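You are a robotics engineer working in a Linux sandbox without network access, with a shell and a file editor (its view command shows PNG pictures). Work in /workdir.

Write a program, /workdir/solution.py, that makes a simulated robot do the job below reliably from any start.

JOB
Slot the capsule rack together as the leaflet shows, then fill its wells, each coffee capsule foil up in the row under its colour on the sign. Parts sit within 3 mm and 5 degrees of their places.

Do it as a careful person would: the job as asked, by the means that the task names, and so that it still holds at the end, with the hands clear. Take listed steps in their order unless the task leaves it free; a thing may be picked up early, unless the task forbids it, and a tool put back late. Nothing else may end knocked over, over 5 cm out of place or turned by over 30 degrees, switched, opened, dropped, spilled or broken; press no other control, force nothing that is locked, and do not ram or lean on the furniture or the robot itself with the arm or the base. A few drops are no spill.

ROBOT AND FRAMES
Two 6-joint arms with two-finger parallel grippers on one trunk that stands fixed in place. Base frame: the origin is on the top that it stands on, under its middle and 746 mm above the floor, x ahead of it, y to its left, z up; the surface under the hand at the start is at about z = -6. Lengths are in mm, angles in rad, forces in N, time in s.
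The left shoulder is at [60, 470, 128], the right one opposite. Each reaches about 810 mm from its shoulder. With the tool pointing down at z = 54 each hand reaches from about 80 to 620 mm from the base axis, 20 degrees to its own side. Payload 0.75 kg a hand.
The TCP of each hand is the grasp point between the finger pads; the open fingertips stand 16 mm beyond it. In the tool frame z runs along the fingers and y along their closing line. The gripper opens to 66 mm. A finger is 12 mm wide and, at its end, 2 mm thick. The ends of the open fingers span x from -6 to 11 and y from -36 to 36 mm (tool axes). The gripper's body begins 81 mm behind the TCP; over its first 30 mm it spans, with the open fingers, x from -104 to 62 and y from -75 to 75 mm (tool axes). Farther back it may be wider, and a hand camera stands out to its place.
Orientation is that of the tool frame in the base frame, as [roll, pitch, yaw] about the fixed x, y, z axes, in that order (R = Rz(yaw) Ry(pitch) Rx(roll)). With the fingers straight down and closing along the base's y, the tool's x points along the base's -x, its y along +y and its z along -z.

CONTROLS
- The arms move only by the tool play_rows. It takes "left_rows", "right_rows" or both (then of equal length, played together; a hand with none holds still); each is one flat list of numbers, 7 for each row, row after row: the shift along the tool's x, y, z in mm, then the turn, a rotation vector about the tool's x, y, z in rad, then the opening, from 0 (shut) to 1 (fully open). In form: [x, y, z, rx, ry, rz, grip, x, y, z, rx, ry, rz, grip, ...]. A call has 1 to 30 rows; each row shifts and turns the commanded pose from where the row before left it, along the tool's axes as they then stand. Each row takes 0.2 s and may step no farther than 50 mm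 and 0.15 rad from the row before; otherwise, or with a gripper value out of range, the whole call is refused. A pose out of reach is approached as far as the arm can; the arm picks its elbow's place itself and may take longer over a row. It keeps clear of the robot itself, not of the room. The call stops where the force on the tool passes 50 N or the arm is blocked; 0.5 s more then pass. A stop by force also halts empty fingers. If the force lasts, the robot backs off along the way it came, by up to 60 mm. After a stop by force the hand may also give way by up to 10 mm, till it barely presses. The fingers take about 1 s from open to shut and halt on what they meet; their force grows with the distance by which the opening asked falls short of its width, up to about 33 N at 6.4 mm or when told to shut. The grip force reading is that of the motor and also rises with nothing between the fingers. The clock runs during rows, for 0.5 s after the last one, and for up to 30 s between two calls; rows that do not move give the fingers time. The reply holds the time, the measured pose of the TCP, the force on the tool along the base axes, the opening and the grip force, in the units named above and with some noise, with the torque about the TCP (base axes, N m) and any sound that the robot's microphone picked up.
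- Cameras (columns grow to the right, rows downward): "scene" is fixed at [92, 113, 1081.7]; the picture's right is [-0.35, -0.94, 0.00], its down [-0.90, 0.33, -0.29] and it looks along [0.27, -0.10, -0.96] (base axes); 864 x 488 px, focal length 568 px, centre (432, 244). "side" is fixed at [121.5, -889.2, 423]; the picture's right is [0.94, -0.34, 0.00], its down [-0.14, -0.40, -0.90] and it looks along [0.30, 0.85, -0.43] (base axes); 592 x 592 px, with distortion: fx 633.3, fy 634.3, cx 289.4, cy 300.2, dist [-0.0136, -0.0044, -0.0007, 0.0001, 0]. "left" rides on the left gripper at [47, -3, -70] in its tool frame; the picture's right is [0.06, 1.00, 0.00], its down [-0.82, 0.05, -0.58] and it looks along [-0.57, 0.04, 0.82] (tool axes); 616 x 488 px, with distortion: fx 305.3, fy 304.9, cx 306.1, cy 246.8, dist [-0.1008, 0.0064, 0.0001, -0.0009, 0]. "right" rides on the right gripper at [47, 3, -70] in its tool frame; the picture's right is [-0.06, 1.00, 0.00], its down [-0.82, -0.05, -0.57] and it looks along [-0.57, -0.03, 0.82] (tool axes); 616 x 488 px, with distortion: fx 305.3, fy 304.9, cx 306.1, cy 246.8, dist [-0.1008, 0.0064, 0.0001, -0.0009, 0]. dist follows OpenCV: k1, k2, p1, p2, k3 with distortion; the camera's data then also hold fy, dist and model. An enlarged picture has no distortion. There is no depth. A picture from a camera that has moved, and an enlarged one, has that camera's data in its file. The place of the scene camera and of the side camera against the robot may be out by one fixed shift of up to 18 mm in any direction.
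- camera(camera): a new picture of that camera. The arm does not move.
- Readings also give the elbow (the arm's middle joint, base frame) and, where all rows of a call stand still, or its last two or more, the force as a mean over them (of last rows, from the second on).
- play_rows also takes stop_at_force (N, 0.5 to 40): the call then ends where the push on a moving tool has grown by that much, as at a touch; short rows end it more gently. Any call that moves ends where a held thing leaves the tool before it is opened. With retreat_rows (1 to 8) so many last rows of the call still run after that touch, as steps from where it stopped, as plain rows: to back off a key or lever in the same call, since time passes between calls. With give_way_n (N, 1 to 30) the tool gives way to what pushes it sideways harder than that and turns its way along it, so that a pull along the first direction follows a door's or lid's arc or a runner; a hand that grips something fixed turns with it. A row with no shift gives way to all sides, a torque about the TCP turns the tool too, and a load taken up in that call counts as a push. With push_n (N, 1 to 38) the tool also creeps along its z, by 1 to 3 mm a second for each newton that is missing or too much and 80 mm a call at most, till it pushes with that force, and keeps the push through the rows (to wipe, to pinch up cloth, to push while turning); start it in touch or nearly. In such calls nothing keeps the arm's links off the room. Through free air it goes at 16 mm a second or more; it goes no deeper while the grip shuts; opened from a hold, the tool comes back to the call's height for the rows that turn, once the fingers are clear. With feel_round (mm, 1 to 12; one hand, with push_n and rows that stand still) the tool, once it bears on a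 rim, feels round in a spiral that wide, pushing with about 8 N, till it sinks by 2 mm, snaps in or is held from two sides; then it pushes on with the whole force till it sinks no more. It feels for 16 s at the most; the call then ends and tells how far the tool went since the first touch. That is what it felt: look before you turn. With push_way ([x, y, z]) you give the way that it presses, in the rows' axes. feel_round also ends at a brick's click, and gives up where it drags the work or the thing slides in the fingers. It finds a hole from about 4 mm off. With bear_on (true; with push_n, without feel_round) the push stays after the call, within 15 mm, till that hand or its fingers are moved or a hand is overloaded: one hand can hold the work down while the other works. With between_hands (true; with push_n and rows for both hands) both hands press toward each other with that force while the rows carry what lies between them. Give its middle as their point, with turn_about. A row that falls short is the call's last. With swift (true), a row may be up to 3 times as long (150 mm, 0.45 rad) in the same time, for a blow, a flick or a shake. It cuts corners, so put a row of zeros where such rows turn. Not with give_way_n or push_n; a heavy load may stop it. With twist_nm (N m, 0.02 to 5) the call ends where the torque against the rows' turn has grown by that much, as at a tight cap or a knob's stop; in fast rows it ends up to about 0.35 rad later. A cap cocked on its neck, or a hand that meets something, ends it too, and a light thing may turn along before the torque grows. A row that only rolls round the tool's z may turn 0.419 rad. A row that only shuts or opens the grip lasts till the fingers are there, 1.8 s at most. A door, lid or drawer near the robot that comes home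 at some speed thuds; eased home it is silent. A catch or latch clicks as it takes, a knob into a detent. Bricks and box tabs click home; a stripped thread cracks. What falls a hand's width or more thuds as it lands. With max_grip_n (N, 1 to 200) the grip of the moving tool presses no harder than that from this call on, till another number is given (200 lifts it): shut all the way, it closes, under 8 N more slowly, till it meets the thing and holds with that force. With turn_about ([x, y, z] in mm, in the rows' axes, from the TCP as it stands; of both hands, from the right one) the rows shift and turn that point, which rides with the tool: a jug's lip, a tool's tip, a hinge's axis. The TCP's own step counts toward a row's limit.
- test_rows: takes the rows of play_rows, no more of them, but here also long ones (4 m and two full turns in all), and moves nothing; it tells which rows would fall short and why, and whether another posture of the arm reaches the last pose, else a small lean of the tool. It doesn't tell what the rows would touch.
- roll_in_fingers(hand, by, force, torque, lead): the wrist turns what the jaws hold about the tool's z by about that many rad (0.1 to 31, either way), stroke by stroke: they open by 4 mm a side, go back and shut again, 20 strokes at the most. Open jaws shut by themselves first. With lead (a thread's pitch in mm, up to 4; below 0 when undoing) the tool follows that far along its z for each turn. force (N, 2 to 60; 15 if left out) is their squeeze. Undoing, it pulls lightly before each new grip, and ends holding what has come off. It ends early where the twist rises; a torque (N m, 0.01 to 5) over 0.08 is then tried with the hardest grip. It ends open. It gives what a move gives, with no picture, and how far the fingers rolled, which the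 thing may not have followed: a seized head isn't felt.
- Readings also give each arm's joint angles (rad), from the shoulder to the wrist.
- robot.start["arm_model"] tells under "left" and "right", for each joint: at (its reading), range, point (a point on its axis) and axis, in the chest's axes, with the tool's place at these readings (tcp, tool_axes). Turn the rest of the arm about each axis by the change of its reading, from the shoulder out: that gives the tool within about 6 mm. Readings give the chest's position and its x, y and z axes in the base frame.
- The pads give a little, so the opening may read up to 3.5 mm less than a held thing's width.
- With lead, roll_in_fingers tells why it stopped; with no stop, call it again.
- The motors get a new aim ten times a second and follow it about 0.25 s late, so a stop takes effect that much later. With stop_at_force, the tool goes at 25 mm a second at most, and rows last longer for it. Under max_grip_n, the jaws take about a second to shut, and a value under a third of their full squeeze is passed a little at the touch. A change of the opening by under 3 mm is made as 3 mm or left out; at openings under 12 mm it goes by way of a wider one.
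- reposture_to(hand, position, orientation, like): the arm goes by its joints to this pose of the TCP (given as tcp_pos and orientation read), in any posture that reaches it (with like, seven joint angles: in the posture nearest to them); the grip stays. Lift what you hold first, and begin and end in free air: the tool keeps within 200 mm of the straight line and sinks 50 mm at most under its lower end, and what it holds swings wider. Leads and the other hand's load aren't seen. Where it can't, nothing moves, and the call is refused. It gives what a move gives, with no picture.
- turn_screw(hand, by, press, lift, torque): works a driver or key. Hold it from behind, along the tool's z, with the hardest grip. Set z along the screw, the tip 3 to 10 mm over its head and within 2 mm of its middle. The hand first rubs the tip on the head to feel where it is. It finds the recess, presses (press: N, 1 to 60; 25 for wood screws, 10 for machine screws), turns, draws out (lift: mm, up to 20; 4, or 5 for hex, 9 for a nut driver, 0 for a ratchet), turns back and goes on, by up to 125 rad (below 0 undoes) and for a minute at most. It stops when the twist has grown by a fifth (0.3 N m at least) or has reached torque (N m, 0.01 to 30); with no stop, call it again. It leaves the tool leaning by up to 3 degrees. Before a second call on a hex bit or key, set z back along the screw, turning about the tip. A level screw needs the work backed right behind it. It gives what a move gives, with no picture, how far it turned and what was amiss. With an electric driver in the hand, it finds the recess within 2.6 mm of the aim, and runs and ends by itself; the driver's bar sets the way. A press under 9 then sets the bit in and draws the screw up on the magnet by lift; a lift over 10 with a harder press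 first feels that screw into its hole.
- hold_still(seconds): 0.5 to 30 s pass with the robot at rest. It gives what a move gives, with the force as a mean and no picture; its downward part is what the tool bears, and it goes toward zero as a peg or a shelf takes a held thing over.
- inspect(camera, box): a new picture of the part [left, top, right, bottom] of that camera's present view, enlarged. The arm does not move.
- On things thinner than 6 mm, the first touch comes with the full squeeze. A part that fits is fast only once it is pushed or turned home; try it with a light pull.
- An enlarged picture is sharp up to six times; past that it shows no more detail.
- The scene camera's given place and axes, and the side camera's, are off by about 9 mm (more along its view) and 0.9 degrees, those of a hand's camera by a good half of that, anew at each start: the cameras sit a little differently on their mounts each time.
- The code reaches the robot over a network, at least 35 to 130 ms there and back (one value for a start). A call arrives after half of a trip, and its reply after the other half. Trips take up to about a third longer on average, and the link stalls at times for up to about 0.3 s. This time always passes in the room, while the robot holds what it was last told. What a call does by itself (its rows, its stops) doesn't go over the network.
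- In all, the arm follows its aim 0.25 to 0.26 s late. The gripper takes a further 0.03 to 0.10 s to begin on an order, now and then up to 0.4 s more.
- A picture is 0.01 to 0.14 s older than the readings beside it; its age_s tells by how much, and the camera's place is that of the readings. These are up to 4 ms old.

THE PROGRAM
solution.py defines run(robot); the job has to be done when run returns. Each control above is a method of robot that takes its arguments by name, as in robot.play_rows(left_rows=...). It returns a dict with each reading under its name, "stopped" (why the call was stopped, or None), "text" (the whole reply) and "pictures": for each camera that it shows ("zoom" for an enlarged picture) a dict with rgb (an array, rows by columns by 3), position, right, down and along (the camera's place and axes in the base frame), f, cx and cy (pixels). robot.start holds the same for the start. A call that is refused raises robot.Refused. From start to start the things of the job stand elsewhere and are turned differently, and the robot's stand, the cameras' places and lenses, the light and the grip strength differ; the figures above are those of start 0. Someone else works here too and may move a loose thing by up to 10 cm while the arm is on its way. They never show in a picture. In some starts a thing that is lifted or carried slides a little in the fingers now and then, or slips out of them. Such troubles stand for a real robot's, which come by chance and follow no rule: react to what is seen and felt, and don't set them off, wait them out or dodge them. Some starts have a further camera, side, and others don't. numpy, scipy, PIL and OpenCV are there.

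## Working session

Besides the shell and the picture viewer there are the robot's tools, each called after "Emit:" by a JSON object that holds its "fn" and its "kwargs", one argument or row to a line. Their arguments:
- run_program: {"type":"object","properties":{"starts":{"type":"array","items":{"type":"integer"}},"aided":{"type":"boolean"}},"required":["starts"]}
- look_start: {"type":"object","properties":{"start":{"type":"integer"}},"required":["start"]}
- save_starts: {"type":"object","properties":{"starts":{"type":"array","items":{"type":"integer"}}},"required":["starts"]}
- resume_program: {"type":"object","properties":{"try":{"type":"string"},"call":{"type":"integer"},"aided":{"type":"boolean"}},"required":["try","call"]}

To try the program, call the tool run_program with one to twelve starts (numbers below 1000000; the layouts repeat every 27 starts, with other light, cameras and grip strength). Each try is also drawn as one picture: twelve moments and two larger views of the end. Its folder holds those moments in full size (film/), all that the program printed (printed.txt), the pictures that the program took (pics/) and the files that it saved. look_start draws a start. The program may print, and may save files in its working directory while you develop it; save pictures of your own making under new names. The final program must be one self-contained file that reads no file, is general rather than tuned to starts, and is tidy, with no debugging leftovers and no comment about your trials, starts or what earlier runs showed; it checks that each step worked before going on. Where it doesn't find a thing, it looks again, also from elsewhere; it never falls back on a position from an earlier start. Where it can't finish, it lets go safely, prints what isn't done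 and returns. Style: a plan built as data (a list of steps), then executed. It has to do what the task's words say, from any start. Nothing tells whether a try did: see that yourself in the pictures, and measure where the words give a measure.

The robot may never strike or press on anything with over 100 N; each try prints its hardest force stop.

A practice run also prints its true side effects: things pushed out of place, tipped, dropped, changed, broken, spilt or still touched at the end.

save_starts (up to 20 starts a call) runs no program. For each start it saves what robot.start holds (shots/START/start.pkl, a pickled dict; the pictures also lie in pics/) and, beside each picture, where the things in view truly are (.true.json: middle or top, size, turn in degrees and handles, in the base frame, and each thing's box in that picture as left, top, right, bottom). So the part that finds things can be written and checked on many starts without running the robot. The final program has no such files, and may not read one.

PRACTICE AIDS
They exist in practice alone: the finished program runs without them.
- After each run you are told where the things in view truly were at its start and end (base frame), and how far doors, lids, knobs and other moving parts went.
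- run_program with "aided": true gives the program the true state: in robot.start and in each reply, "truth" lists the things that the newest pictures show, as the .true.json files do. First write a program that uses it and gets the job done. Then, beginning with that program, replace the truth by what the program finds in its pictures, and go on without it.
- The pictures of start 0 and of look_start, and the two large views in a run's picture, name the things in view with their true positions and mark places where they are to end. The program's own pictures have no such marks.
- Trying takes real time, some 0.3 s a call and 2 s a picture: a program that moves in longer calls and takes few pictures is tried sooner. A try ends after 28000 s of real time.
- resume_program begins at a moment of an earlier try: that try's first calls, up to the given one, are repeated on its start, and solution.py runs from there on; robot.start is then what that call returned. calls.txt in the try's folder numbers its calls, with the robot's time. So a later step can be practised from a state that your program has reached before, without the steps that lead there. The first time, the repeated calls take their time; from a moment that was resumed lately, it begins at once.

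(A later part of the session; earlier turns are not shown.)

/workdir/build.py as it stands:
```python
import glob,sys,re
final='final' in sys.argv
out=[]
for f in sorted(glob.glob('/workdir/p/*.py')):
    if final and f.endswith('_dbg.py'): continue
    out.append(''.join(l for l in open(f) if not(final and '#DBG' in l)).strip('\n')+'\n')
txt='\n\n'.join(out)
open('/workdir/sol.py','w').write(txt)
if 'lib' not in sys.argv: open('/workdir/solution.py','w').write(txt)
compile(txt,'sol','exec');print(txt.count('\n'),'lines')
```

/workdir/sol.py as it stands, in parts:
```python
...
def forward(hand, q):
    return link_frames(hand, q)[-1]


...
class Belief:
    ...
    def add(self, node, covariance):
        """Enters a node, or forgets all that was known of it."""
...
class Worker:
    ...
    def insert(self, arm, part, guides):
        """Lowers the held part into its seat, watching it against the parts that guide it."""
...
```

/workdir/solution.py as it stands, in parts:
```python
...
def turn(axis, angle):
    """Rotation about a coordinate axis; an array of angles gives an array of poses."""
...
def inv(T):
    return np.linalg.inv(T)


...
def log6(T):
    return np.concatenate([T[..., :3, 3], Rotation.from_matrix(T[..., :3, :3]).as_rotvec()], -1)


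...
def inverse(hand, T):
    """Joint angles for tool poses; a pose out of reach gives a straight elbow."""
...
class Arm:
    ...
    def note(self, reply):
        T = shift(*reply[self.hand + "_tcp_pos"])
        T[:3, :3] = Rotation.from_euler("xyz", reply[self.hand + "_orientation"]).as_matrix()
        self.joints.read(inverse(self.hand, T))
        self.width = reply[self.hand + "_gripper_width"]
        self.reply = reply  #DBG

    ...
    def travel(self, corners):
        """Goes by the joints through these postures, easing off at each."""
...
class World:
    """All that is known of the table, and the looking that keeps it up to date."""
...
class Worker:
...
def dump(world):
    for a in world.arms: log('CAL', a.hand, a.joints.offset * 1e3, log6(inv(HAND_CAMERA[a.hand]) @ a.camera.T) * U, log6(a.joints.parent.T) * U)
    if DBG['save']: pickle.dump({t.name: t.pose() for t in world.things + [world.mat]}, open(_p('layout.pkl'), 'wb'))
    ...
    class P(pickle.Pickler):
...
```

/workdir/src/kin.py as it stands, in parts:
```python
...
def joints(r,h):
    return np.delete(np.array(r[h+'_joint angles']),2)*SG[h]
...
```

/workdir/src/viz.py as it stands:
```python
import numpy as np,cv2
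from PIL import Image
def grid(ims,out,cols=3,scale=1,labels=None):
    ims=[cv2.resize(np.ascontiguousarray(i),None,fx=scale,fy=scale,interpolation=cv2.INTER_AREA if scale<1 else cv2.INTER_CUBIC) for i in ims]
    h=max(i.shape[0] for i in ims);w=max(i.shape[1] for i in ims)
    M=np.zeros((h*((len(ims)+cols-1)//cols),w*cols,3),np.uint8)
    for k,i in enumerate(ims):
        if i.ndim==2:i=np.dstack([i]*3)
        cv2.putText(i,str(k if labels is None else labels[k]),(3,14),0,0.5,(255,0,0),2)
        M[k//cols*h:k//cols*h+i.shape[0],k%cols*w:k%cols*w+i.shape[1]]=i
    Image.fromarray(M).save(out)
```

```bash
cd /workdir && cat > t26.py <<'E'
import sys;sys.path.insert(0,'/workdir/src')
from dbg import *
np.set_printoptions(precision=1)
O=pickle.load(open('runs/012_start2/out.pkl','rb'))
c0=O[0][1]
for tag,c,r,ja,t,F in O:
    print('%-6s'%tag,'%.1f'%t,(c-c0)*1e3,(r-c0)*1e3,(forward('left',r)-forward('left',c))[:3,3])
E
python t26.py | sed 's/  */ /g'
```

```text
zero 5.8 [0. 0. 0. 0. 0. 0.] [-0.2 2.2 27.4 -0.3 -6.9 -2.2] [ -1.2 0.5 -11.5]
zero 6.6 [0. 0. 0. 0. 0. 0.] [-0.2 2.2 27.4 -0.3 -6.9 -2.2] [ -1.2 0.5 -11.5]
zero 7.4 [0. 0. 0. 0. 0. 0.] [-0.2 2.2 27.4 -0.3 -6.9 -2.2] [ -1.2 0.5 -11.5]
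zero 8.2 [0. 0. 0. 0. 0. 0.] [-0.2 2.2 27.4 -0.3 -6.9 -2.2] [ -1.2 0.5 -11.5]
zero 9.1 [0. 0. 0. 0. 0. 0.] [-0.2 2.2 27.4 -0.3 -6.9 -2.2] [ -1.2 0.5 -11.5]
zero 9.9 [0. 0. 0. 0. 0. 0.] [-0.2 2.2 27.4 -0.3 -6.9 -2.2] [ -1.2 0.5 -11.5]
zero 10.7 [0. 0. 0. 0. 0. 0.] [-0.2 2.2 27.4 -0.3 -6.9 -2.2] [ -1.2 0.5 -11.5]
zero 11.5 [0. 0. 0. 0. 0. 0.] [-0.2 2.2 27.4 -0.3 -6.9 -2.2] [ -1.2 0.5 -11.5]
tiny 12.3 [0. 0. 0. 0. 0. 0.] [-0.2 2.2 27.4 -0.3 -6.9 -2.2] [ -1.2 0.5 -11.5]
tiny 13.1 [0. 0. 0. 0. 0. 0.1] [ 0.1 4. 21.8 -0.5 -3. -1.9] [ -1.1 0.6 -10.8]
tiny 13.9 [0. 0. 0. 0. 0. 0.] [ 0.1 4. 21.8 -0.5 -3. -1.9] [ -1.1 0.6 -10.8]
tiny 14.7 [0. 0. 0. 0. 0. 0.1] [ 0.1 4. 21.8 -0.5 -3. -1.9] [ -1.1 0.6 -10.8]
tiny 15.5 [0. 0. 0. 0. 0. 0.] [ 0.1 11.5 9.7 -0.5 3.6 -1.9] [ -0.5 0.3 -11.5]
tiny 16.3 [0. 0. 0. 0. 0. 0.1] [ 0.1 8.1 16.6 -0.5 -1.9 -1.9] [ -0.5 0.3 -11.5]
tiny 17.1 [0. 0. 0. 0. 0. 0.] [ 0.1 11.9 8.2 -0.5 4.7 -1.9] [ -0.5 0.3 -11.3]
tiny 17.9 [0. 0. 0. 0. 0. 0.1] [-0. 17.8 -5.1 -0.4 12.1 -2. ] [ -0.1 -0. -10.6]
roll 18.7 [0. 0. 0. 0. 0. 0.] [-0. 18. -5.8 -0.4 12.6 -2. ] [ -0.1 -0. -10.5]
roll 19.6 [ 0. 0. 0. 0. 0. 20.] [ 0.1 16.8 -4.7 -0.7 7.6 16.4] [ 0.5 -0.3 -9.7]
roll 20.4 [0. 0. 0. 0. 0. 0.] [-0.1 15.5 1.6 -0.6 5.7 11. ] [ 0.1 -0.2 -11.1]
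roll 21.4 [ 0. 0. 0. 0. 0. 20.] [ -0.5 21. -11.8 0.3 13.4 18.3] [ 0.4 -0.5 -10.2]
roll 22.2 [0. 0. 0. 0. 0. 0.] [-0.2 20.4 -5.2 1.5 9.5 3.4] [ 0.6 -0.1 -12. ]
roll 23.1 [ 0. 0. 0. 0. 0. 20.] [ 0.4 15.8 13.8 0.3 -3.8 14.7] [ 0.7 -0. -15.1]
roll 23.9 [0. 0. 0. 0. 0. 0.] [ 0.1 17. 18.3 -0.1 -5.6 10.2] [ 0.5 -0.2 -17.5]
roll 24.7 [ 0. 0. 0. 0. 0. 20.] [-0.2 19.6 11.5 0.7 -0.4 14.2] [ 0.5 -0.2 -17. ]
sh1 25.6 [ 0. -40. 0. 0. 0. 0.] [ -0. 20.9 -35.6 1.3 25.4 0.2] [ 4.3 -2.1 -27.5]
sh1 26.4 [0. 0. 0. 0. 0. 0.] [ 0.2 20.2 -31. 1.2 21.6 0.4] [ 1. -0.1 -3. ]
sh1 27.3 [ 0. -40. 0. 0. 0. 0.] [ 0.2 24.6 -40.4 1.2 29.5 0.4] [ 4.4 -2. -28.4]
sh1 28.1 [0. 0. 0. 0. 0. 0.] [ 1.5 24.6 -34.4 1.1 21.6 0.7] [ 2. 0.3 -4.5]
sh1 28.9 [ 0. -40. 0. 0. 0. 0.] [ 2.1 29.2 -69.7 -0.3 45.4 1.5] [ 5. -1.3 -21.5]
sh1 29.7 [0. 0. 0. 0. 0. 0.] [ 1.6 23.2 -28.7 1. 21.3 0.8] [ 1.5 0.6 -5.8]
sh1 30.5 [ 0. -40. 0. 0. 0. 0.] [ 1.7 19. -13.9 -0.3 12.7 1.2] [ 4.7 -1.4 -33.4]
sh1 31.3 [0. 0. 0. 0. 0. 0.] [ 0.8 24. -23.9 -1.1 22.7 1.5] [ 0.5 0.1 -8.3]
sh8 33.5 [ 0. -40. 0. 0. 0. 0.] [ 0.5 13.1 1.5 -1. 4.2 1.2] [ 3.8 -2. -34.8]
sh8 35.8 [0. 0. 0. 0. 0. 0.] [ 0.7 10.7 20. -1.1 -8. 1.4] [ 0.4 0.1 -13.9]
sh8 38.0 [ 0. -40. 0. 0. 0. 0.] [ 0.9 9.2 10.2 -1.4 -2.5 1.7] [ 3.9 -1.8 -35. ]
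sh8 40.2 [0. 0. 0. 0. 0. 0.] [ 0.3 12.9 2.9 -0.9 9. 1. ] [ -0.6 0.4 -10.3]
sh8 42.5 [ 0. -40. 0. 0. 0. 0.] [ 0.6 10.1 8.2 -0.7 8.5 2. ] [ 2.4 -1.1 -35.9]
sh8 44.7 [0. 0. 0. 0. 0. 0.] [-0.6 -0.9 37.3 -0.1 -9.7 0.9] [ -2. 0.7 -13.1]
sh8 46.9 [ 0. -40. 0. 0. 0. 0.] [ -0.6 -11.5 54.1 0.4 -21.8 -0.2] [ 1.1 -1. -37.1]
sh8 49.1 [0. 0. 0. 0. 0. 0.] [ -1. -13.3 60.4 0.8 -28.3 -0.6] [ -2.2 0.7 -12.4]
sh1z 50.8 [ 0. -40. 0. 0. 0. 0.] [ -0.8 -16.4 53.5 1.8 -21.3 -0.7] [ 0.8 -0.7 -33.8]
sh1z 52.4 [0. 0. 0. 0. 0. 0.] [ -0.4 -10.7 44.8 1.5 -11.3 -0.2] [-2.9 1.7 -9.6]
sh1z 54.0 [ 0. -40. 0. 0. 0. 0.] [ -0.8 -18.4 58.8 0.7 -22.6 -0.3] [ 0.3 -0.6 -34.5]
sh1z 55.6 [0. 0. 0. 0. 0. 0.] [ -0.2 -13. 52.7 -0.8 -16.9 0.6] [ -3.1 1.4 -10.7]
sh1z 57.2 [ 0. -40. 0. 0. 0. 0.] [ 1. -14.2 51.8 -2. -17.8 1.1] [ 0.8 -0.2 -34.9]
sh1z 58.8 [0. 0. 0. 0. 0. 0.] [ 0.3 -15.2 61.8 0.7 -28.9 -0.3] [ -2. 1.5 -11.7]
sh1z 60.4 [ 0. -40. 0. 0. 0. 0.] [ 1.3 -19.6 58.7 -0.9 -25.3 1. ] [ 1.1 0.1 -33.4]
sh1z 62.0 [0. 0. 0. 0. 0. 0.] [ 0.4 -20.9 66.2 1.7 -29.5 -0.5] [-2.6 2.1 -9.7]
rep0 62.9 [0. 0. 0. 0. 0. 0.] [ 0.1 8.5 12.1 1.8 0.2 -0.8] [ -0.2 0.6 -10.2]
rep0 63.7 [0. 0. 0. 0. 0. 0.] [ 0.2 9.3 10.7 1.8 0.8 -0.7] [ -0.1 0.6 -10.2]
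rep0 64.5 [0. 0. 0. 0. 0. 0.] [ 0.2 9.3 10.7 1.8 0.8 -0.7] [ -0.1 0.6 -10.2]
rep0 65.3 [0. 0. 0. 0. 0. 0.] [ 0.2 9.3 10.7 1.8 0.8 -0.7] [ -0.1 0.6 -10.2]
rep0 66.1 [0. 0. 0. 0. 0. 0.] [ 0.2 9.3 10.7 1.8 0.8 -0.7] [ -0.1 0.6 -10.2]
rep0 66.9 [0. 0. 0. 0. 0. 0.] [ 0.2 9.3 10.7 1.8 0.8 -0.7] [ -0.1 0.6 -10.2]
repsh 67.7 [ 0. -40. 0. 0. 0. 0.] [ 0.5 11.3 7.6 0.6 -1.1 -0.1] [ 4.1 -1.8 -35.5]
repsh 68.6 [0. 0. 0. 0. 0. 0.] [ 0.1 7.2 17.2 1.8 -10.6 -0.8] [ 0.9 -0. -10.3]
repsh 69.4 [ 0. -40. 0. 0. 0. 0.] [ 0.6 10. 5.5 -0. 7.3 -0.7] [ 2.9 -1.2 -34.7]
repsh 70.3 [0. 0. 0. 0. 0. 0.] [ 0.7 6. 11.2 1.5 -1.4 -0.2] [ 0.1 0.8 -8.1]
repsh 71.3 [ 0. -40. 0. 0. 0. 0.] [ 1.3 7.4 -1.4 -0.9 10.8 1. ] [ 2.9 -0.9 -30.7]
repsh 72.2 [0. 0. 0. 0. 0. 0.] [ 0.5 13.6 1.7 1.6 8.5 -0.4] [ -0.1 0.8 -10.2]
repsh 73.0 [ 0. -40. 0. 0. 0. 0.] [ 1.4 15.8 2. -1.1 5. 1.2] [ 4.1 -1.5 -36.8]
repsh 73.8 [0. 0. 0. 0. 0. 0.] [ 0.6 11.7 9.9 1.6 1.1 -0.3] [ 0.2 0.7 -11.5]
rep0s 74.6 [0. 0. 0. 0. 0. 0.] [ 0.6 11.7 9.9 1.6 1.1 -0.3] [ 0.2 0.7 -11.5]
rep0s 75.5 [2. 0. 0. 0. 0. 0.] [ 0.6 11.7 9.9 1.6 1.1 -0.3] [ -0.5 -0.4 -11.5]
rep0s 76.3 [4. 0. 0. 0. 0. 0.] [ 2.5 10.6 12.6 0.4 -0.5 -0. ] [ -0.7 -0.7 -11.7]
rep0s 77.1 [6. 0. 0. 0. 0. 0.] [ 4.4 10.9 11.5 -2.4 0.4 4.1] [ -1. -1.2 -11.5]
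rep0s 77.9 [8. 0. 0. 0. 0. 0.] [ 4. 10.8 11.6 0.1 0.4 -1.3] [ -1.5 -2.1 -11.5]
rep0s 78.7 [10. 0. 0. 0. 0. 0.] [ 7.3 9.9 14.1 -0.6 -1.1 0.1] [ -1.2 -1.4 -11.7]
rep0s 79.5 [12. 0. 0. 0. 0. 0.] [ 8.9 12.2 9. 1.9 1.6 -2.7] [ -0.9 -1.4 -11.5]
rep0s 80.3 [14. 0. 0. 0. 0. 0.] [12.8 13.3 7. -0.1 2.5 1.3] [ -0.4 -0.7 -11.5]
rep0s 81.1 [16. 0. 0. 0. 0. 0.] [14.7 11.5 10.2 -1.1 1. 3.2] [ -0.7 -0.8 -11.5]
rep0s 81.9 [18. 0. 0. 0. 0. 0.] [16.4 10.5 13.3 -1.6 -2.9 0.4] [ -0.6 -1.2 -11.6]
rep0s 82.8 [16. 0. 0. 0. 0. 0.] [16.1 11.2 12. 0.5 -2.3 -3.9] [ 0.2 0.1 -11.6]
rep0s 83.6 [14. 0. 0. 0. 0. 0.] [16. 11.6 11.2 0.6 -2. -4. ] [ 0.8 1.1 -11.6]
rep0s 84.4 [12. 0. 0. 0. 0. 0.] [15.7 9.5 17.3 -1.3 -8.1 -0.2] [ 1.4 1.6 -12.1]
rep0s 85.2 [10. 0. 0. 0. 0. 0.] [13. 11.3 19.5 -1.5 -8.1 0.1] [ 1.1 1.3 -14.1]
rep0s 86.0 [8. 0. 0. 0. 0. 0.] [10.8 10.5 21.8 -1.4 -9.5 -0.1] [ 1. 1.2 -14.3]
rep0s 86.8 [6. 0. 0. 0. 0. 0.] [ 6.8 8.8 25. 0.7 -11. -4.2] [ 0.4 0.5 -14.3]
rep0s 87.6 [4. 0. 0. 0. 0. 0.] [ 6.5 8.9 24.8 -0.7 -10.9 -1.4] [ 0.8 1.2 -14.3]
rep0s 88.4 [2. 0. 0. 0. 0. 0.] [ 4.9 12.4 17.2 -1.9 -6.9 0.9] [ 1.1 1.1 -14. ]
rep0s 89.2 [0. 0. 0. 0. 0. 0.] [ 1.9 10.4 21.9 -1.4 -9.6 -0. ] [ 0.8 0.7 -14.3]
rep2s 90.0 [0. 0. 0. 0. 0. 0.] [ 1.9 10.4 21.9 -1.4 -9.6 -0. ] [ 0.8 0.7 -14.3]
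rep2s 90.8 [0. 0. 4. 0. 0. 0.] [ 1.1 11. 20.5 3.9 -3.7 -1.4] [ 0.6 1.3 -13.1]
rep2s 91.7 [0. 0. 8. 0. 0. 0.] [-0. 9.8 22.9 3.4 -4.8 -0.4] [ 0.4 0.5 -11.5]
rep2s 92.5 [ 0. 0. 12. 0. 0. 0.] [-0.5 9.8 25.5 0.5 -4.5 -1.8] [ 0.1 -0.3 -11.1]
rep2s 93.3 [ 0. 0. 16. 0. 0. 0.] [-1.2 15.8 13.5 1.4 9.5 -1.8] [ -0.4 -0.4 -10. ]
rep2s 94.1 [ 0. 0. 20. 0. 0. 0.] [-0.1 15.2 22. -0.1 4.7 1.3] [ 0.1 -0.1 -10.8]
rep2s 94.9 [ 0. 0. 24. 0. 0. 0.] [-0.6 14.7 32.4 0.4 -3.3 -0.2] [ 0.5 -0.6 -12.3]
rep2s 95.7 [ 0. 0. 28. 0. 0. 0.] [-0.5 15.1 38.1 0.6 2.6 -0.1] [ -0.5 0.1 -13.7]
rep2s 96.5 [ 0. 0. 32. 0. 0. 0.] [-0.5 13.2 42. 0.6 0.6 -0.1] [ -0.4 -0. -12.3]
rep2s 97.3 [ 0. 0. 36. 0. 0. 0.] [-0.1 12.5 54.2 -0.9 -8.9 0.7] [ 0.2 -0.3 -14.1]
rep2s 98.1 [ 0. 0. 32. 0. 0. 0.] [ 0.3 15. 46.2 -1.5 -0.4 2.1] [ -0.5 0.2 -15. ]
rep2s 98.9 [ 0. 0. 28. 0. 0. 0.] [-0. 15.4 29.2 -0.7 9.1 0.7] [ -0.6 0.2 -11.1]
rep2s 99.7 [ 0. 0. 24. 0. 0. 0.] [-0.9 17.5 19.9 1.5 13.4 -2.4] [ -0.7 0.1 -10.8]
rep2s 100.5 [ 0. 0. 20. 0. 0. 0.] [ 0.1 15.8 20.5 2.9 7.5 0.8] [ 0.2 0.7 -10.9]
rep2s 101.3 [ 0. 0. 16. 0. 0. 0.] [-0.2 14.3 18. 3.5 9.5 -0.6] [ -0.4 0.8 -10.8]
rep2s 102.1 [ 0. 0. 12. 0. 0. 0.] [-0.2 17.3 12.7 -0.9 4.8 -1.2] [ 0.3 -0.5 -11.8]
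rep2s 102.9 [0. 0. 8. 0. 0. 0.] [-0.2 18.1 9.8 -0.9 6.8 -1.2] [ -0.1 -0.3 -12.9]
rep2s 103.8 [0. 0. 4. 0. 0. 0.] [-0.1 17.8 7.6 1.4 6.4 0.1] [ 0.1 0.2 -13.4]
rep2s 104.5 [0. 0. 0. 0. 0. 0.] [-0.6 19.4 -0.1 3.7 10.5 -1. ] [ -0. 0.4 -13.4]
rep4s 105.4 [0. 0. 0. 0. 0. 0.] [-0.5 19.2 -0. 3.7 10.7 -0.8] [ -0. 0.5 -13.3]
rep4s 106.2 [0. 0. 0. 0. 2. 0.] [-0.5 19.4 -0.8 3.7 11.2 -0.8] [ 0.3 0.3 -13. ]
rep4s 107.0 [0. 0. 0. 0. 4. 0.] [-0.5 19.2 -0. 3.7 10.7 -0.8] [ 0.6 0.2 -12.9]
rep4s 107.8 [0. 0. 0. 0. 6. 0.] [-0.5 19.2 -0. 3.7 10.7 -0.8] [ 0.9 -0. -12.6]
rep4s 108.6 [0. 0. 0. 0. 8. 0.] [-0.5 14.7 14.1 3.7 3. -0.9] [ 0.8 0. -14.3]
rep4s 109.4 [ 0. 0. 0. 0. 10. 0.] [-0.5 14.7 14.1 3.7 3. -0.9] [ 1.1 -0.1 -14.1]
rep4s 110.2 [ 0. 0. 0. 0. 12. 0.] [-0.5 14.7 14.1 3.7 3. -0.9] [ 1.4 -0.3 -13.9]
rep4s 111.0 [ 0. 0. 0. 0. 14. 0.] [-0.5 17.1 10. -1.2 12.6 -0.5] [ 0.3 -0.8 -14.6]
rep4s 111.8 [ 0. 0. 0. 0. 16. 0.] [-0.4 16. 12.2 -1.2 11.6 -0.4] [ 0.5 -0.8 -14.4]
rep4s 112.6 [ 0. 0. 0. 0. 18. 0.] [-0.4 16.6 13.2 -1.3 12. -0.3] [ 0.7 -0.9 -15. ]
rep4s 113.4 [ 0. 0. 0. 0. 16. 0.] [-0.3 17.3 11.8 -1.3 12.7 -0.3] [ 0.5 -0.7 -15.2]
rep4s 114.2 [ 0. 0. 0. 0. 14. 0.] [-0.3 17.3 11.8 -1.3 12.7 -0.3] [ 0.2 -0.6 -15.4]
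rep4s 115.0 [ 0. 0. 0. 0. 12. 0.] [-0.7 18.2 -3.3 -1.1 21.9 -0.7] [ -0.2 -0.6 -11.2]
rep4s 115.8 [ 0. 0. 0. 0. 10. 0.] [-0.8 17.4 -1.9 -1.1 21.3 -0.8] [ -0.6 -0.4 -11.4]
rep4s 116.6 [0. 0. 0. 0. 8. 0.] [-0.8 17.4 -1.9 -1.1 21.3 -0.8] [ -0.9 -0.3 -11.6]
rep4s 117.4 [0. 0. 0. 0. 6. 0.] [ 0.1 18.8 3.4 0.8 12.6 1.3] [ 0.2 0.2 -13.9]
rep4s 118.2 [0. 0. 0. 0. 4. 0.] [ 0.1 18.8 3.4 0.8 12.6 1.3] [ -0.1 0.4 -14.2]
rep4s 119.0 [0. 0. 0. 0. 2. 0.] [ 0.2 16.8 -4.9 0.8 13.9 1.3] [ -0. 0.3 -10. ]
rep4s 119.8 [0. 0. 0. 0. 0. 0.] [ 0.2 13.9 4.5 1.2 2.4 0.4] [ 0.5 0.2 -10.9]
```

```bash
cd /workdir && python build.py && cat >> solution.py <<'E'

def run(robot):
    w=World(robot);arm=w.arms[0];h='left';OUT=[]
    def rec(tag,c):
        OUT.append((tag,c.copy(),arm.joints.reading.copy(),np.array(arm.reply['left_joint angles']),arm.reply['time'],c0.copy()))
    def rows(tag,c,n=1,z=0):
        R=[]
        for q in np.linspace(inverse(h,arm.command),c,n+1)[1:]:
            T=forward(h,q);R+=[*log6(inv(arm.command)@T).round(9).tolist(),1.];arm.command=T
        arm.note(robot.play_rows(left_rows=R+[0,0,0,0,0,0,1.]*z));rec(tag,c)
    def rep(tag,c,like=False):
        T=arm.command=forward(h,c)
        arm.note(robot.reposture_to(hand=h,position=T[:3,3].tolist(),orientation=Rotation.from_matrix(T[:3,:3]).as_euler('xyz').tolist(),**({'like':np.insert(c,2,0).tolist()} if like else {})));rec(tag,c)
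    e=np.eye(6)
    for q0 in(np.array([-.5,.75,.58,0,1.3,0.]),np.array([-.5,.35,1.1,0.3,1.3,0.5])):
        arm.travel([q0-(0,.3,0,0,0,0),q0])
        c0=inverse(h,arm.command);c0[2]-=.006
        for k in range(16):rep('like',c0-e[1]*(.04*(1-k%2)+k*1e-5),1)
        for j in(0,2,4):
            for k in list(range(8))+list(range(6,-1,-1)):rep('like%d'%j+'s',c0+e[j]*.0015*k*(1+(j==2)),1)
        for k in range(16):rep('rep',c0-e[1]*(.04*(1-k%2)+k*1e-5))
        for k in range(24):rows('rows',c0-e[1]*(.04*(1-k%2)+k*1e-5))
    print(arm.reply['text'])
    pickle.dump(OUT,open('out.pkl','wb'))
E
```

```text
1868 lines
```

Emit:
{"fn": "run_program", "kwargs": {
  "starts": [2]
}}

```text
start 2: the program ran to its end; ended at 175 s after 205 calls; force stops 0; side effects: none; picture: runs/013_start2/film.png
truly, at the start (base frame, mm): slate foot middle [431.0, 45.0, 7.0], turned -90.0 degrees; stepped side middle [570.0, 344.0, 88.0], turned -91.0 degrees; stepped side middle [524.0, 345.0, 88.0], turned -91.0 degrees; cross rail middle [438.0, 346.0, 23.0], turned -91.0 degrees; flavour sign middle [480.0, 345.0, 39.0], turned -91.0 degrees; capsule shelf middle [259.0, 410.0, 8.0], turned 32.0 degrees; coffee capsule middle [422.0, -159.0, 12.0], turned -91.0 degrees; coffee capsule middle [419.0, -307.0, 12.0], turned 3.0 degrees; coffee capsule middle [420.0, -233.0, 12.0], turned -44.0 degrees; capsule shelf middle [200.0, 248.0, 6.0], turned 13.0 degrees; coffee capsule middle [488.0, -234.0, 12.0], turned 144.0 degrees; coffee capsule middle [558.0, -161.0, 12.0], turned -75.0 degrees; coffee capsule middle [490.0, -160.0, 12.0], turned 97.0 degrees; capsule shelf middle [348.0, -267.0, 8.0], turned -92.0 degrees; coffee capsule middle [486.0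, -382.0, 12.0], turned -122.0 degrees; coffee capsule middle [418.0, -381.0, 12.0], turned 50.0 degrees
truly, at the end (base frame, mm): slate foot middle [431.0, 45.0, 7.0], turned -90.0 degrees; stepped side middle [570.0, 344.0, 88.0], turned -91.0 degrees; stepped side middle [524.0, 345.0, 88.0], turned -91.0 degrees; cross rail middle [438.0, 346.0, 23.0], turned -91.0 degrees; flavour sign middle [480.0, 345.0, 39.0], turned -91.0 degrees; capsule shelf middle [259.0, 410.0, 8.0], turned 32.0 degrees; coffee capsule middle [422.0, -159.0, 12.0], turned -91.0 degrees; coffee capsule middle [419.0, -307.0, 12.0], turned 3.0 degrees; coffee capsule middle [420.0, -233.0, 12.0], turned -44.0 degrees; capsule shelf middle [200.0, 248.0, 6.0], turned 13.0 degrees; coffee capsule middle [488.0, -234.0, 12.0], turned 144.0 degrees; coffee capsule middle [558.0, -161.0, 12.0], turned -75.0 degrees; coffee capsule middle [490.0, -160.0, 12.0], turned 97.0 degrees; capsule shelf middle [348.0, -267.0, 8.0], turned -92.0 degrees; coffee capsule middle [486.0, -382.0, 12.0], turned -122.0 degrees; coffee capsule middle [418.0, -381.0, 12.0], turned 50.0 degrees
time: 175.4
left_tcp_pos: [555.8, 264.2, 244.5]
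left_orientation: [2.691, 0.182, 2.075]
left_force: [-7.1, 4.2, -4.1]
left_ft_torque: [-0.09, -0.18, -0.03]
left_gripper_width: 66.0
left_grip_force: 0.1
left_joint angles: [0.497, 0.36, 0.0, 1.098, -0.295, 1.297, -0.503]
left_elbow: [202.1, 392.8, 388.2]
right_tcp_pos: [377.6, -309.3, 233.6]
right_orientation: [-3.133, -0.009, 3.141]
right_force: [-0.3, 0.1, -0.3]
right_ft_torque: [0.06, -0.02, 0.01]
right_gripper_width: 66.0
right_grip_force: 0.0
right_joint angles: [0.471, -0.003, 0.0, 1.557, -0.003, 1.6, 0.469]
right_elbow: [112.0, -443.1, 428.0]
left joints allow a turn about the tool's z of: [2.443, -3.491]
chest position: [-0.2, 0.2, 127.9]
chest axes: [[1.0, 0.0, 0.0], [0.0, 1.0, 0.0], [0.0, 0.0, 1.0]]
```

```bash
cd /workdir && cat > t26.py <<'E'
import sys;sys.path.insert(0,'/workdir/src')
from dbg import *
np.set_printoptions(precision=2)
O=pickle.load(open('runs/%s/out.pkl'%sys.argv[1],'rb'))
for (tag,q2),g in itertools.groupby(O,lambda o:(o[0],round(o[5][2],2))):
    g=list(g)
    if tag[-1]=='s' and tag!='rows':
        j=int(tag[-2]);print(tag,q2,[int(round((o[2]-g[0][2])[j]*1e3)) for o in g],'others sd',np.std([o[2] for o in g],0)*1e3)
    else:
        R=np.array([o[2] for o in g]);P=forward('left',R)[:,:3,3]@turn(Z,-.5)[:3,:3]
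        print(tag,q2,'down sd',R[1::2].std(0)*1e3,P[1::2].std(0),'step sd',(P[1::2]-P[::2]).std(0))
E
python t26.py 013_start2; sed -i "s/np.insert(c,2,0).tolist()/np.insert(c*[-1,1,1,-1,1,-1],2,0).tolist()/" solution.py
```

```text
like 0.57 down sd [0.15 3.79 5.39 0.61 5.59 0.27] [0.57 0.09 2.3 ] step sd [0.36 0.18 2.18]
like0s 0.57 [0, 0, 0, 1, 3, 5, 6, 8, 8, 8, 6, 6, 5, 4, 1] others sd [2.83 0.81 7.56 1.42 6.33 1.92]
like2s 0.57 [0, -2, 6, 6, -15, 11, 11, 13, 13, 16, -6, -10, -4, 0, -25] others sd [ 0.28  2.16 11.31  0.63  8.73  0.39]
like4s 0.57 [0, 0, 0, -7, -7, -7, -7, -7, -7, -7, -7, -6, 2, -3, -3] others sd [0.17 1.22 6.27 0.05 3.15 0.15]
rep 0.57 down sd [0.18 1.68 5.13 0.52 5.62 0.56] [0.4  0.18 0.71] step sd [0.39 0.13 1.51]
rows 0.57 down sd [ 1.11  7.49 18.54  1.28 11.07  1.17] [0.67 0.69 2.65] step sd [0.5  0.29 2.84]
like 1.09 down sd [0.38 1.4  0.75 1.47 1.12 1.03] [0.17 0.21 0.85] step sd [0.19 0.19 0.69]
like0s 1.09 [0, 0, 3, 2, 4, 4, 7, 10, 10, 10, 9, 6, 6, 5, 3] others sd [3.29 1.36 1.3  0.82 1.43 1.33]
like2s 1.09 [0, 1, 1, 2, 9, 13, 17, 18, 21, 13, 16, 13, 15, 8, 2] others sd [0.76 1.64 6.83 1.69 3.   1.04]
like4s 1.09 [0, 0, 0, 0, 0, 0, 0, 4, 7, 6, 6, 6, 6, 6, 6] others sd [0.26 0.48 1.36 1.72 3.01 1.85]
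rep 1.09 down sd [0.35 2.87 2.26 1.66 2.69 0.56] [0.41 0.27 1.11] step sd [0.34 0.26 0.61]
rows 1.09 down sd [1.23 3.56 6.44 1.96 4.37 0.85] [0.64 0.52 1.28] step sd [0.45 0.33 1.31]
```

Emit:
{"fn": "run_program", "kwargs": {
  "starts": [2]
}}

```text
start 2: the program ran to its end; ended at 175 s after 205 calls; force stops 0; side effects: none; picture: runs/014_start2/film.png
truly, at the start (base frame, mm): slate foot middle [431.0, 45.0, 7.0], turned -90.0 degrees; stepped side middle [570.0, 344.0, 88.0], turned -91.0 degrees; stepped side middle [524.0, 345.0, 88.0], turned -91.0 degrees; cross rail middle [438.0, 346.0, 23.0], turned -91.0 degrees; flavour sign middle [480.0, 345.0, 39.0], turned -91.0 degrees; capsule shelf middle [259.0, 410.0, 8.0], turned 32.0 degrees; coffee capsule middle [422.0, -159.0, 12.0], turned -91.0 degrees; coffee capsule middle [419.0, -307.0, 12.0], turned 3.0 degrees; coffee capsule middle [420.0, -233.0, 12.0], turned -44.0 degrees; capsule shelf middle [200.0, 248.0, 6.0], turned 13.0 degrees; coffee capsule middle [488.0, -234.0, 12.0], turned 144.0 degrees; coffee capsule middle [558.0, -161.0, 12.0], turned -75.0 degrees; coffee capsule middle [490.0, -160.0, 12.0], turned 97.0 degrees; capsule shelf middle [348.0, -267.0, 8.0], turned -92.0 degrees; coffee capsule middle [486.0, -382.0, 12.0], turned -122.0 degrees; coffee capsule middle [418.0, -381.0, 12.0], turned 50.0 degrees
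truly, at the end (base frame, mm): slate foot middle [431.0, 45.0, 7.0], turned -90.0 degrees; stepped side middle [570.0, 344.0, 88.0], turned -91.0 degrees; stepped side middle [524.0, 345.0, 88.0], turned -91.0 degrees; cross rail middle [438.0, 346.0, 23.0], turned -91.0 degrees; flavour sign middle [480.0, 345.0, 39.0], turned -91.0 degrees; capsule shelf middle [259.0, 410.0, 8.0], turned 32.0 degrees; coffee capsule middle [422.0, -159.0, 12.0], turned -91.0 degrees; coffee capsule middle [419.0, -307.0, 12.0], turned 3.0 degrees; coffee capsule middle [420.0, -233.0, 12.0], turned -44.0 degrees; capsule shelf middle [200.0, 248.0, 6.0], turned 13.0 degrees; coffee capsule middle [488.0, -234.0, 12.0], turned 144.0 degrees; coffee capsule middle [558.0, -161.0, 12.0], turned -75.0 degrees; coffee capsule middle [490.0, -160.0, 12.0], turned 97.0 degrees; capsule shelf middle [348.0, -267.0, 8.0], turned -92.0 degrees; coffee capsule middle [486.0, -382.0, 12.0], turned -122.0 degrees; coffee capsule middle [418.0, -381.0, 12.0], turned 50.0 degrees
time: 174.8
left_tcp_pos: [555.4, 264.4, 246.3]
left_orientation: [2.686, 0.185, 2.075]
left_force: [-1.5, 0.5, 1.6]
left_ft_torque: [0.12, 0.19, 0.09]
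left_gripper_width: 66.0
left_grip_force: 0.1
left_joint angles: [0.499, 0.356, 0.0, 1.101, -0.298, 1.295, -0.501]
left_elbow: [201.0, 393.1, 388.8]
right_tcp_pos: [377.6, -309.3, 233.6]
right_orientation: [-3.133, -0.009, 3.141]
right_force: [0.3, -0.5, -0.3]
right_ft_torque: [0.07, 0.04, -0.03]
right_gripper_width: 66.0
right_grip_force: 0.0
right_joint angles: [0.471, -0.003, 0.0, 1.557, -0.003, 1.6, 0.469]
right_elbow: [112.0, -443.1, 428.0]
left joints allow a turn about the tool's z of: [2.443, -3.491]
chest position: [-0.2, 0.2, 127.9]
chest axes: [[1.0, 0.0, 0.0], [0.0, 1.0, 0.0], [0.0, 0.0, 1.0]]
```

```bash
cd /workdir && python t26.py 014_start2; python build.py
```

```text
like 0.57 down sd [0.33 5.64 9.24 0.92 7.09 0.93] [0.51 0.28 2.69] step sd [0.44 0.34 1.31]
like0s 0.57 [0, 0, 1, 3, 5, 7, 9, 9, 8, 9, 7, 8, 7, 5, 5] others sd [3.05 1.21 8.44 1.38 7.27 2.61]
like2s 0.57 [0, 1, 3, 3, 2, -1, 1, 1, 2, -5, -15, -21, -18, -19, -29] others sd [ 1.05  2.16 10.58  1.42  8.99  0.85]
like4s 0.57 [0, 0, -5, -5, 1, -2, -2, -2, -2, -2, -2, -2, -2, 6, 8] others sd [0.29 1.89 6.41 0.92 3.32 0.66]
rep 0.57 down sd [0.27 3.73 6.44 1.01 5.79 0.63] [0.35 0.2  1.04] step sd [0.61 0.2  1.59]
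rows 0.57 down sd [ 0.98  7.58 21.12  1.78 12.77  2.16] [0.78 0.5  2.74] step sd [0.6  0.45 2.47]
like 1.09 down sd [0.8  1.87 0.85 2.01 2.12 0.98] [0.36 0.55 1.09] step sd [0.27 0.25 0.83]
like0s 1.09 [0, 0, 1, 1, 2, 5, 5, 8, 9, 8, 8, 6, 5, 2, 0] others sd [3.15 1.43 1.34 1.15 1.66 1.6 ]
like2s 1.09 [0, 0, 1, 6, 12, 12, 16, 18, 17, 17, 17, 17, 5, 5, 3] others sd [0.47 0.63 6.84 2.33 3.04 2.67]
like4s 1.09 [0, 0, 0, 0, 0, 1, 1, -1, -1, -1, 5, 5, 5, 0, 0] others sd [0.23 0.97 3.04 2.43 2.17 2.66]
rep 1.09 down sd [0.33 1.32 0.76 1.79 1.13 0.96] [0.1  0.22 0.88] step sd [0.17 0.17 0.49]
rows 1.09 down sd [0.97 3.94 7.49 1.62 4.85 0.89] [0.82 0.4  1.06] step sd [0.57 0.44 0.79]
1868 lines
```

```bash
cd /workdir
for r in 010_start3 011_start1 011_start2 011_start5 011_start9 011_start12 011_start20 011_start3; do echo == $r; grep -E "PICK|in hand|grip 0" runs/$r/log.txt | awk '/PICK/{p=($0~/side|sign/);n=0} p&&n<4{print;n++}' | sed 's/  */ /g; s/ at .*//' | cut -c1-100 | head -12; done
```

```text
== 010_start3
 121.3 PICK left side 1 [ 26. 0. -8. -545.5 0. 3093.9]
 130.8 grip 0 -> 11.7 32.9 None
 134.3 in hand [ 25. 0.1 -9.5 529.2 -14.6 -3088.6]
 145.6 in hand [ 25.1 0.1 -9.4 529.2 -11.5 -3091.5]
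 163.6 PICK left side 2 [ 11.8 0. -8.5 -813.1 0. 3034.5]
 185.5 grip 0 -> 11.7 32.9 None
 189.0 in hand [ 12.2 0.1 -7.2 -806.6 4.4 3033.7]
 200.9 in hand [ 12.2 0.2 -7.1 -808.7 18. 3032.9]
 261.7 PICK left sign [ -3.2 0. 21.5 -813.1 0. 3034.5]
 280.7 grip 0 -> 4.8 33.2 None
 283.8 in hand [ -2.8 0. 21.4 -824.9 5.4 3030.2]
 288.2 in hand [ -2.8 -0. 21.1 -834.8 4.3 3027.7]
== 011_start1
 111.6 PICK left side 1 [ 26. 0. -8. -545.5 0. 3093.9]
 122.3 grip 0 -> 11.5 33.2 None
 126.1 in hand [ 26.3 -0.2 -8. 530.1 7.6 -3094. ] 11.5
 135.6 in hand [ 24.8 -0.2 -3.6 422.8 -1.5 -3109.8] 11.8
 153.6 PICK left side 2 [ 52.8 0. 13.5 0. 174.5 0. ]
 169.2 grip 0 -> 11.8 32.9 None
 172.8 in hand [ 52.6 0.4 12. 9.5 186.7 -0.1] 11.8
 179.6 in hand [ 54. 0.3 12.3 5.4 231.1 -1.2] 11.5
 273.4 PICK left sign [ 2.1 0. 23.4 0. -174.5 0. ]
 287.1 grip 0 -> 5.1 32.7 None
 290.6 in hand [ 1.9 0.4 23.9 7.7 -169.6 -3.8] 4.8
 295.6 in hand [ 2.1 0.3 24.1 17.4 -168.7 -1.6] 4.8
== 011_start2
 135.7 PICK left side 1 [ 26. 0. -8. -545.5 0. 3093.9]
 144.2 grip 0 -> 11.5 33.0 None
 148.0 in hand [ 26.6 -0. -8.3 543.4 2.8 -3093. ] 11.5
 159.4 in hand [ 26.8 0.1 -8.2 -549.2 -13.7 3092.4] 11.5
 178.5 PICK left side 2 [ 11.8 0. -9.1 -1074.5 0. 2952.1]
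 200.3 grip 0 -> 11.5 32.9 None
 204.0 in hand [ 12.1 0.1 -8.9 -1075.1 -1.7 2948.6] 11.5
 216.2 in hand [ 12. 0.1 -8.9 -1073.8 1.6 2948.8] 11.5
 361.4 PICK left sign [ -25.1 0. 20.4 -1327.7 0. 2847.2]
 378.0 grip 0 -> 4.8 33.3 None
 381.8 in hand [ -24.7 -0.2 20.6 1330. 3.3 -2844.1] 4.8
 386.7 in hand [ -24.6 -0.2 20.4 1322.9 3.4 -2847.2] 4.8
== 011_start5
 115.7 PICK left side 1 [ 26. 0. -8. -545.5 0. 3093.9]
 128.2 grip 0 -> 11.5 27.4 None
 131.7 in hand [ 27.6 0.2 -5.7 609.8 -12.7 -3080.3] 11.5
 142.9 in hand [ 26.9 0.1 -5.3 -552.2 -2.9 3090.5] 11.5
 170.8 PICK left side 2 [ 11.9 0. -9.6 -1327.7 0. 2847.2]
 197.8 grip 0 -> 11.5 26.5 None
 201.6 in hand [ 11.2 0.1 -10.1 1308.2 1.1 -2852.3] 11.5
== 011_start9
 125.2 PICK left side 2 [ 11.8 0. -8.5 -813.1 0. 3034.5]
 134.7 grip 0 -> 11.5 22.9 None
 138.2 in hand [ 12.2 0.2 -9.2 805.8 -25. -3030.3] 11.5
== 011_start12
 112.2 PICK left side 2 [ 50.1 0. 15.2 0. -872.7 0. ]
 122.1 grip 0 -> 11.6 27.3 None
 125.7 in hand [ 46.7 0.7 20.5 -16.7 -1182.4 -5.5] 11.6
== 011_start20
 113.3 PICK left side 1 [ 30.7 0. -6.3 0. -349.1 0. ]
 122.5 grip 0 -> 11.5 32.6 None
 126.3 in hand [ 31.3 0.6 -6.5 -13. -383.5 -1.8] 11.5
 131.4 in hand [ 31.4 0.6 -6.9 -14.3 -347.3 -3.7] 11.5
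 149.9 PICK left side 2 [ 25.8 0. -8.5 -813.1 0. 3034.5]
 166.6 grip 0 -> 11.5 33.1 None
 170.2 in hand [ 26. -0.1 -10.2 813.4 -11.4 -3031.7] 11.5
 182.0 in hand [ 26. -0.2 -10.3 -812.3 20.8 3034. ] 11.5
 260.0 PICK left sign [ -25. 0. 22. -545.5 0. 3093.9]
 281.7 grip 0 -> 4.9 33.5 None
 285.5 in hand [ -24.9 0.1 23.1 -541.9 -13.8 3093.5] 4.9
 289.1 in hand [ -24.8 0.1 23. -538.7 -21.9 3091.2] 4.9
== 011_start3
 119.1 PICK left side 1 [ 26. 0. -8. -545.5 0. 3093.9]
 129.3 grip 0 -> 11.7 32.7 None
 132.9 in hand [ 25.2 0.2 -8.3 520.1 8.2 -3094.5] 11.7
 144.6 in hand [ 25.3 0.3 -8.3 518.5 14.7 -3095.9] 11.7
 168.7 PICK left side 2 [ 25.8 0. -9.1 -1074.5 0. 2952.1]
 191.1 grip 0 -> 11.7 33.3 None
 194.6 in hand [ 25.4 0.3 -9. 1081.2 -4.1 -2945.7] 11.7
 206.5 in hand [ 25.4 0.4 -8.8 1082.3 -12.1 -2945.3] 11.7
 274.7 PICK left sign [ -3.2 0. 21.5 -813.1 0. 3034.5]
 295.5 grip 0 -> 4.8 33.2 None
 299.0 in hand [ -3. 0.2 21.3 -797.6 15.5 3037. ] 4.8
 303.4 in hand [ -3.1 0.1 21. -809.7 11.9 3035.3] 4.8
```

```bash
cd /workdir && ls shots | wc -l && cat > t27.py <<'E'
import sys;sys.path.insert(0,'/workdir/src')
from dbg import *
np.set_printoptions(precision=0)
for s in sorted(map(int,os.listdir('shots'))):
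    T={}
    for f in glob.glob(f'shots/{s}/**/*.true.json',recursive=True):
        J=json.load(open(f));J=J['things'] if isinstance(J,dict) and 'things' in J else J
        for t in J:T.setdefault(t['name'],set()).add((*np.round(t['centre']).astype(int).tolist(),round(t['yaw'])))
    print(s,*[T.get(k) for k in('slate foot','flavour sign')],len(T.get('capsule shelf',())),len(T.get('coffee capsule',())))
E
python t27.py | tr -d '{}(),'
```

```text
40
0 368 34 9 -95 433 316 41 -91 3 8
1 377 61 11 -17 457 356 43 -90 3 8
2 431 45 7 -90 480 345 39 -91 3 8
3 332 24 7 -90 413 333 39 -90 3 8
4 369 62 10 -86 430 377 42 -86 3 8
5 337 -15 11 -77 435 317 43 -85 3 8
6 357 81 8 -90 440 390 40 -90 3 8
7 340 50 10 -94 442 354 42 -94 3 8
8 348 102 11 -92 442 408 43 -92 3 8
9 465 84 6 -177 450 404 38 -87 3 8
10 358 -8 8 -93 453 298 40 -93 3 8
11 338 69 13 -178 433 347 45 -84 3 8
12 453 84 13 175 483 342 45 -95 3 8
13 424 11 14 -80 451 291 46 -91 3 8
14 340 24 14 -78 445 329 46 -90 3 8
15 455 55 8 -95 473 373 40 -90 3 8
16 342 106 6 3 407 368 38 -91 3 8
17 395 41 9 169 445 314 41 -92 3 8
18 361 83 10 -97 478 381 42 -97 3 8
19 446 77 10 -176 428 339 42 -84 3 8
20 398 30 10 -112 459 329 42 -88 3 8
21 383 83 12 -2 471 342 44 -91 3 8
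22 377 55 9 -97 495 353 41 -97 3 8
23 383 49 12 -93 479 354 44 -93 3 8
24 384 85 7 -83 428 403 39 -83 3 8
25 336 -11 10 -91 420 298 42 -91 3 8
26 376 44 12 -2 447 315 44 -90 3 8
27 368 34 9 -95 433 316 41 -91 3 8
28 377 61 11 -18 458 356 43 -90 3 8
29 431 45 7 -90 480 346 39 -91 3 8
30 332 24 7 -90 413 333 39 -90 3 8
31 369 62 10 -86 430 377 42 -86 3 8
32 337 -15 11 -77 435 317 43 -85 3 8
33 357 81 8 -90 440 390 40 -90 3 8
34 340 50 10 -94 442 354 42 -94 3 8
35 348 102 11 -92 442 408 43 -92 3 8
36 465 84 6 -177 450 404 38 -87 3 8
37 358 -8 8 -93 453 298 40 -93 3 8
38 338 69 13 -178 433 347 45 -84 3 8
39 453 84 13 175 483 342 45 -95 3 8
```

```bash
cd /workdir && cat t21.py; head -12 runs/011_start0/log.txt | cut -c1-150; ./sh 011_start0 1 2 3 4
```

```text
import sys;sys.path.insert(0,'src')
from dbg import *
DBG['save']=False;DBG['echo']=True
class Rep:
    """replays recorded scene pictures: picks the zoom that best contains the requested box"""
    def __init__(s,run,ns):
        s.start=pickle.load(open('shots/%s/start.pkl'%run.split('start')[1],'rb'));s.P=[loadpic(run,n) for n in ns]
    def inspect(s,camera,box):
        p0=s.P[0]
        if box[2]-box[0]>800:return {'pictures':{'zoom':p0}}
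        c=(np.array(box).reshape(2,2).mean(0)-[p0['cx'],p0['cy']])/p0['f'];z=864/(box[2]-box[0])*p0['f']
        return {'pictures':{'zoom':min(s.P,key=lambda p:norm(c*p['f']+[p['cx']-432,p['cy']-244])+600*abs(np.log(p['f']/z)))}}
if __name__=='__main__':
    w=World(Rep('010_start3',range(1,22)));t=time.time()
    for a in w.arms:a.joints.read(Worker.rest_posture(None,a))
    print(w.find(w.scene,[w.foot,w.holder]));w.find_mat();print(w.find(w.scene,w.parts[4:]),time.time()-t)
    for c in w.parts[8:]:
        T=c.pose();print(c.name,T[:3,3],'tilt %.0f'%np.degrees(np.arccos(T[2,2])),apply(inv(w.mat.pose()),T[:3,3]))
   0.0 ===== 0_0 clearing the view cpu 0 calls 0
  11.6 ===== 1_0 survey cpu 0 calls 4
  11.6      #2 scene foot 0.65/550 [ 0.6 13.1  6.4 19.2 22.1 -0.5] 12
  11.6      #5 scene holder 0.85/724 [  1.    1.8  -7.8 -15.5 -12.  -20.7] 23
  11.6      #6 scene shelf 1 0.66/572 [  3.7  -0.8  -2.6 -99.7 -24.3  -8.9] 2
  11.6      #7 scene shelf 2 0.77/460 [  5.6   2.5  -2.9   1.4  -7.1 -23.4] 8
  11.6      #8 scene shelf 3 0.81/511 [-0.7  5.9 -0.6  4.5 -2.  14. ] 3
  11.6      #9 scene shelf 4 0.81/458 [-3.2  0.2 -0.9  0.1  4.3  1.9] 3
  11.6      #10 scene purple capsule 1 0.72/91 [  0.2  -1.    0.9 350.6  24.6  48.8] 6
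  11.6      #11 scene purple capsule 2 0.84/84 [ -1.8  -2.6  -0.7  -6.2  -6.9 -27. ] 2
  11.6      #12 scene purple capsule 3 0.83/85 [-1.6  0.  -0.4 -3.4 -3.1 -7.8] 1
  11.6      #13 scene purple capsule 4 0.85/84 [-1.7  0.4 -0.3  0.4 -6.9 48.6] 1
```

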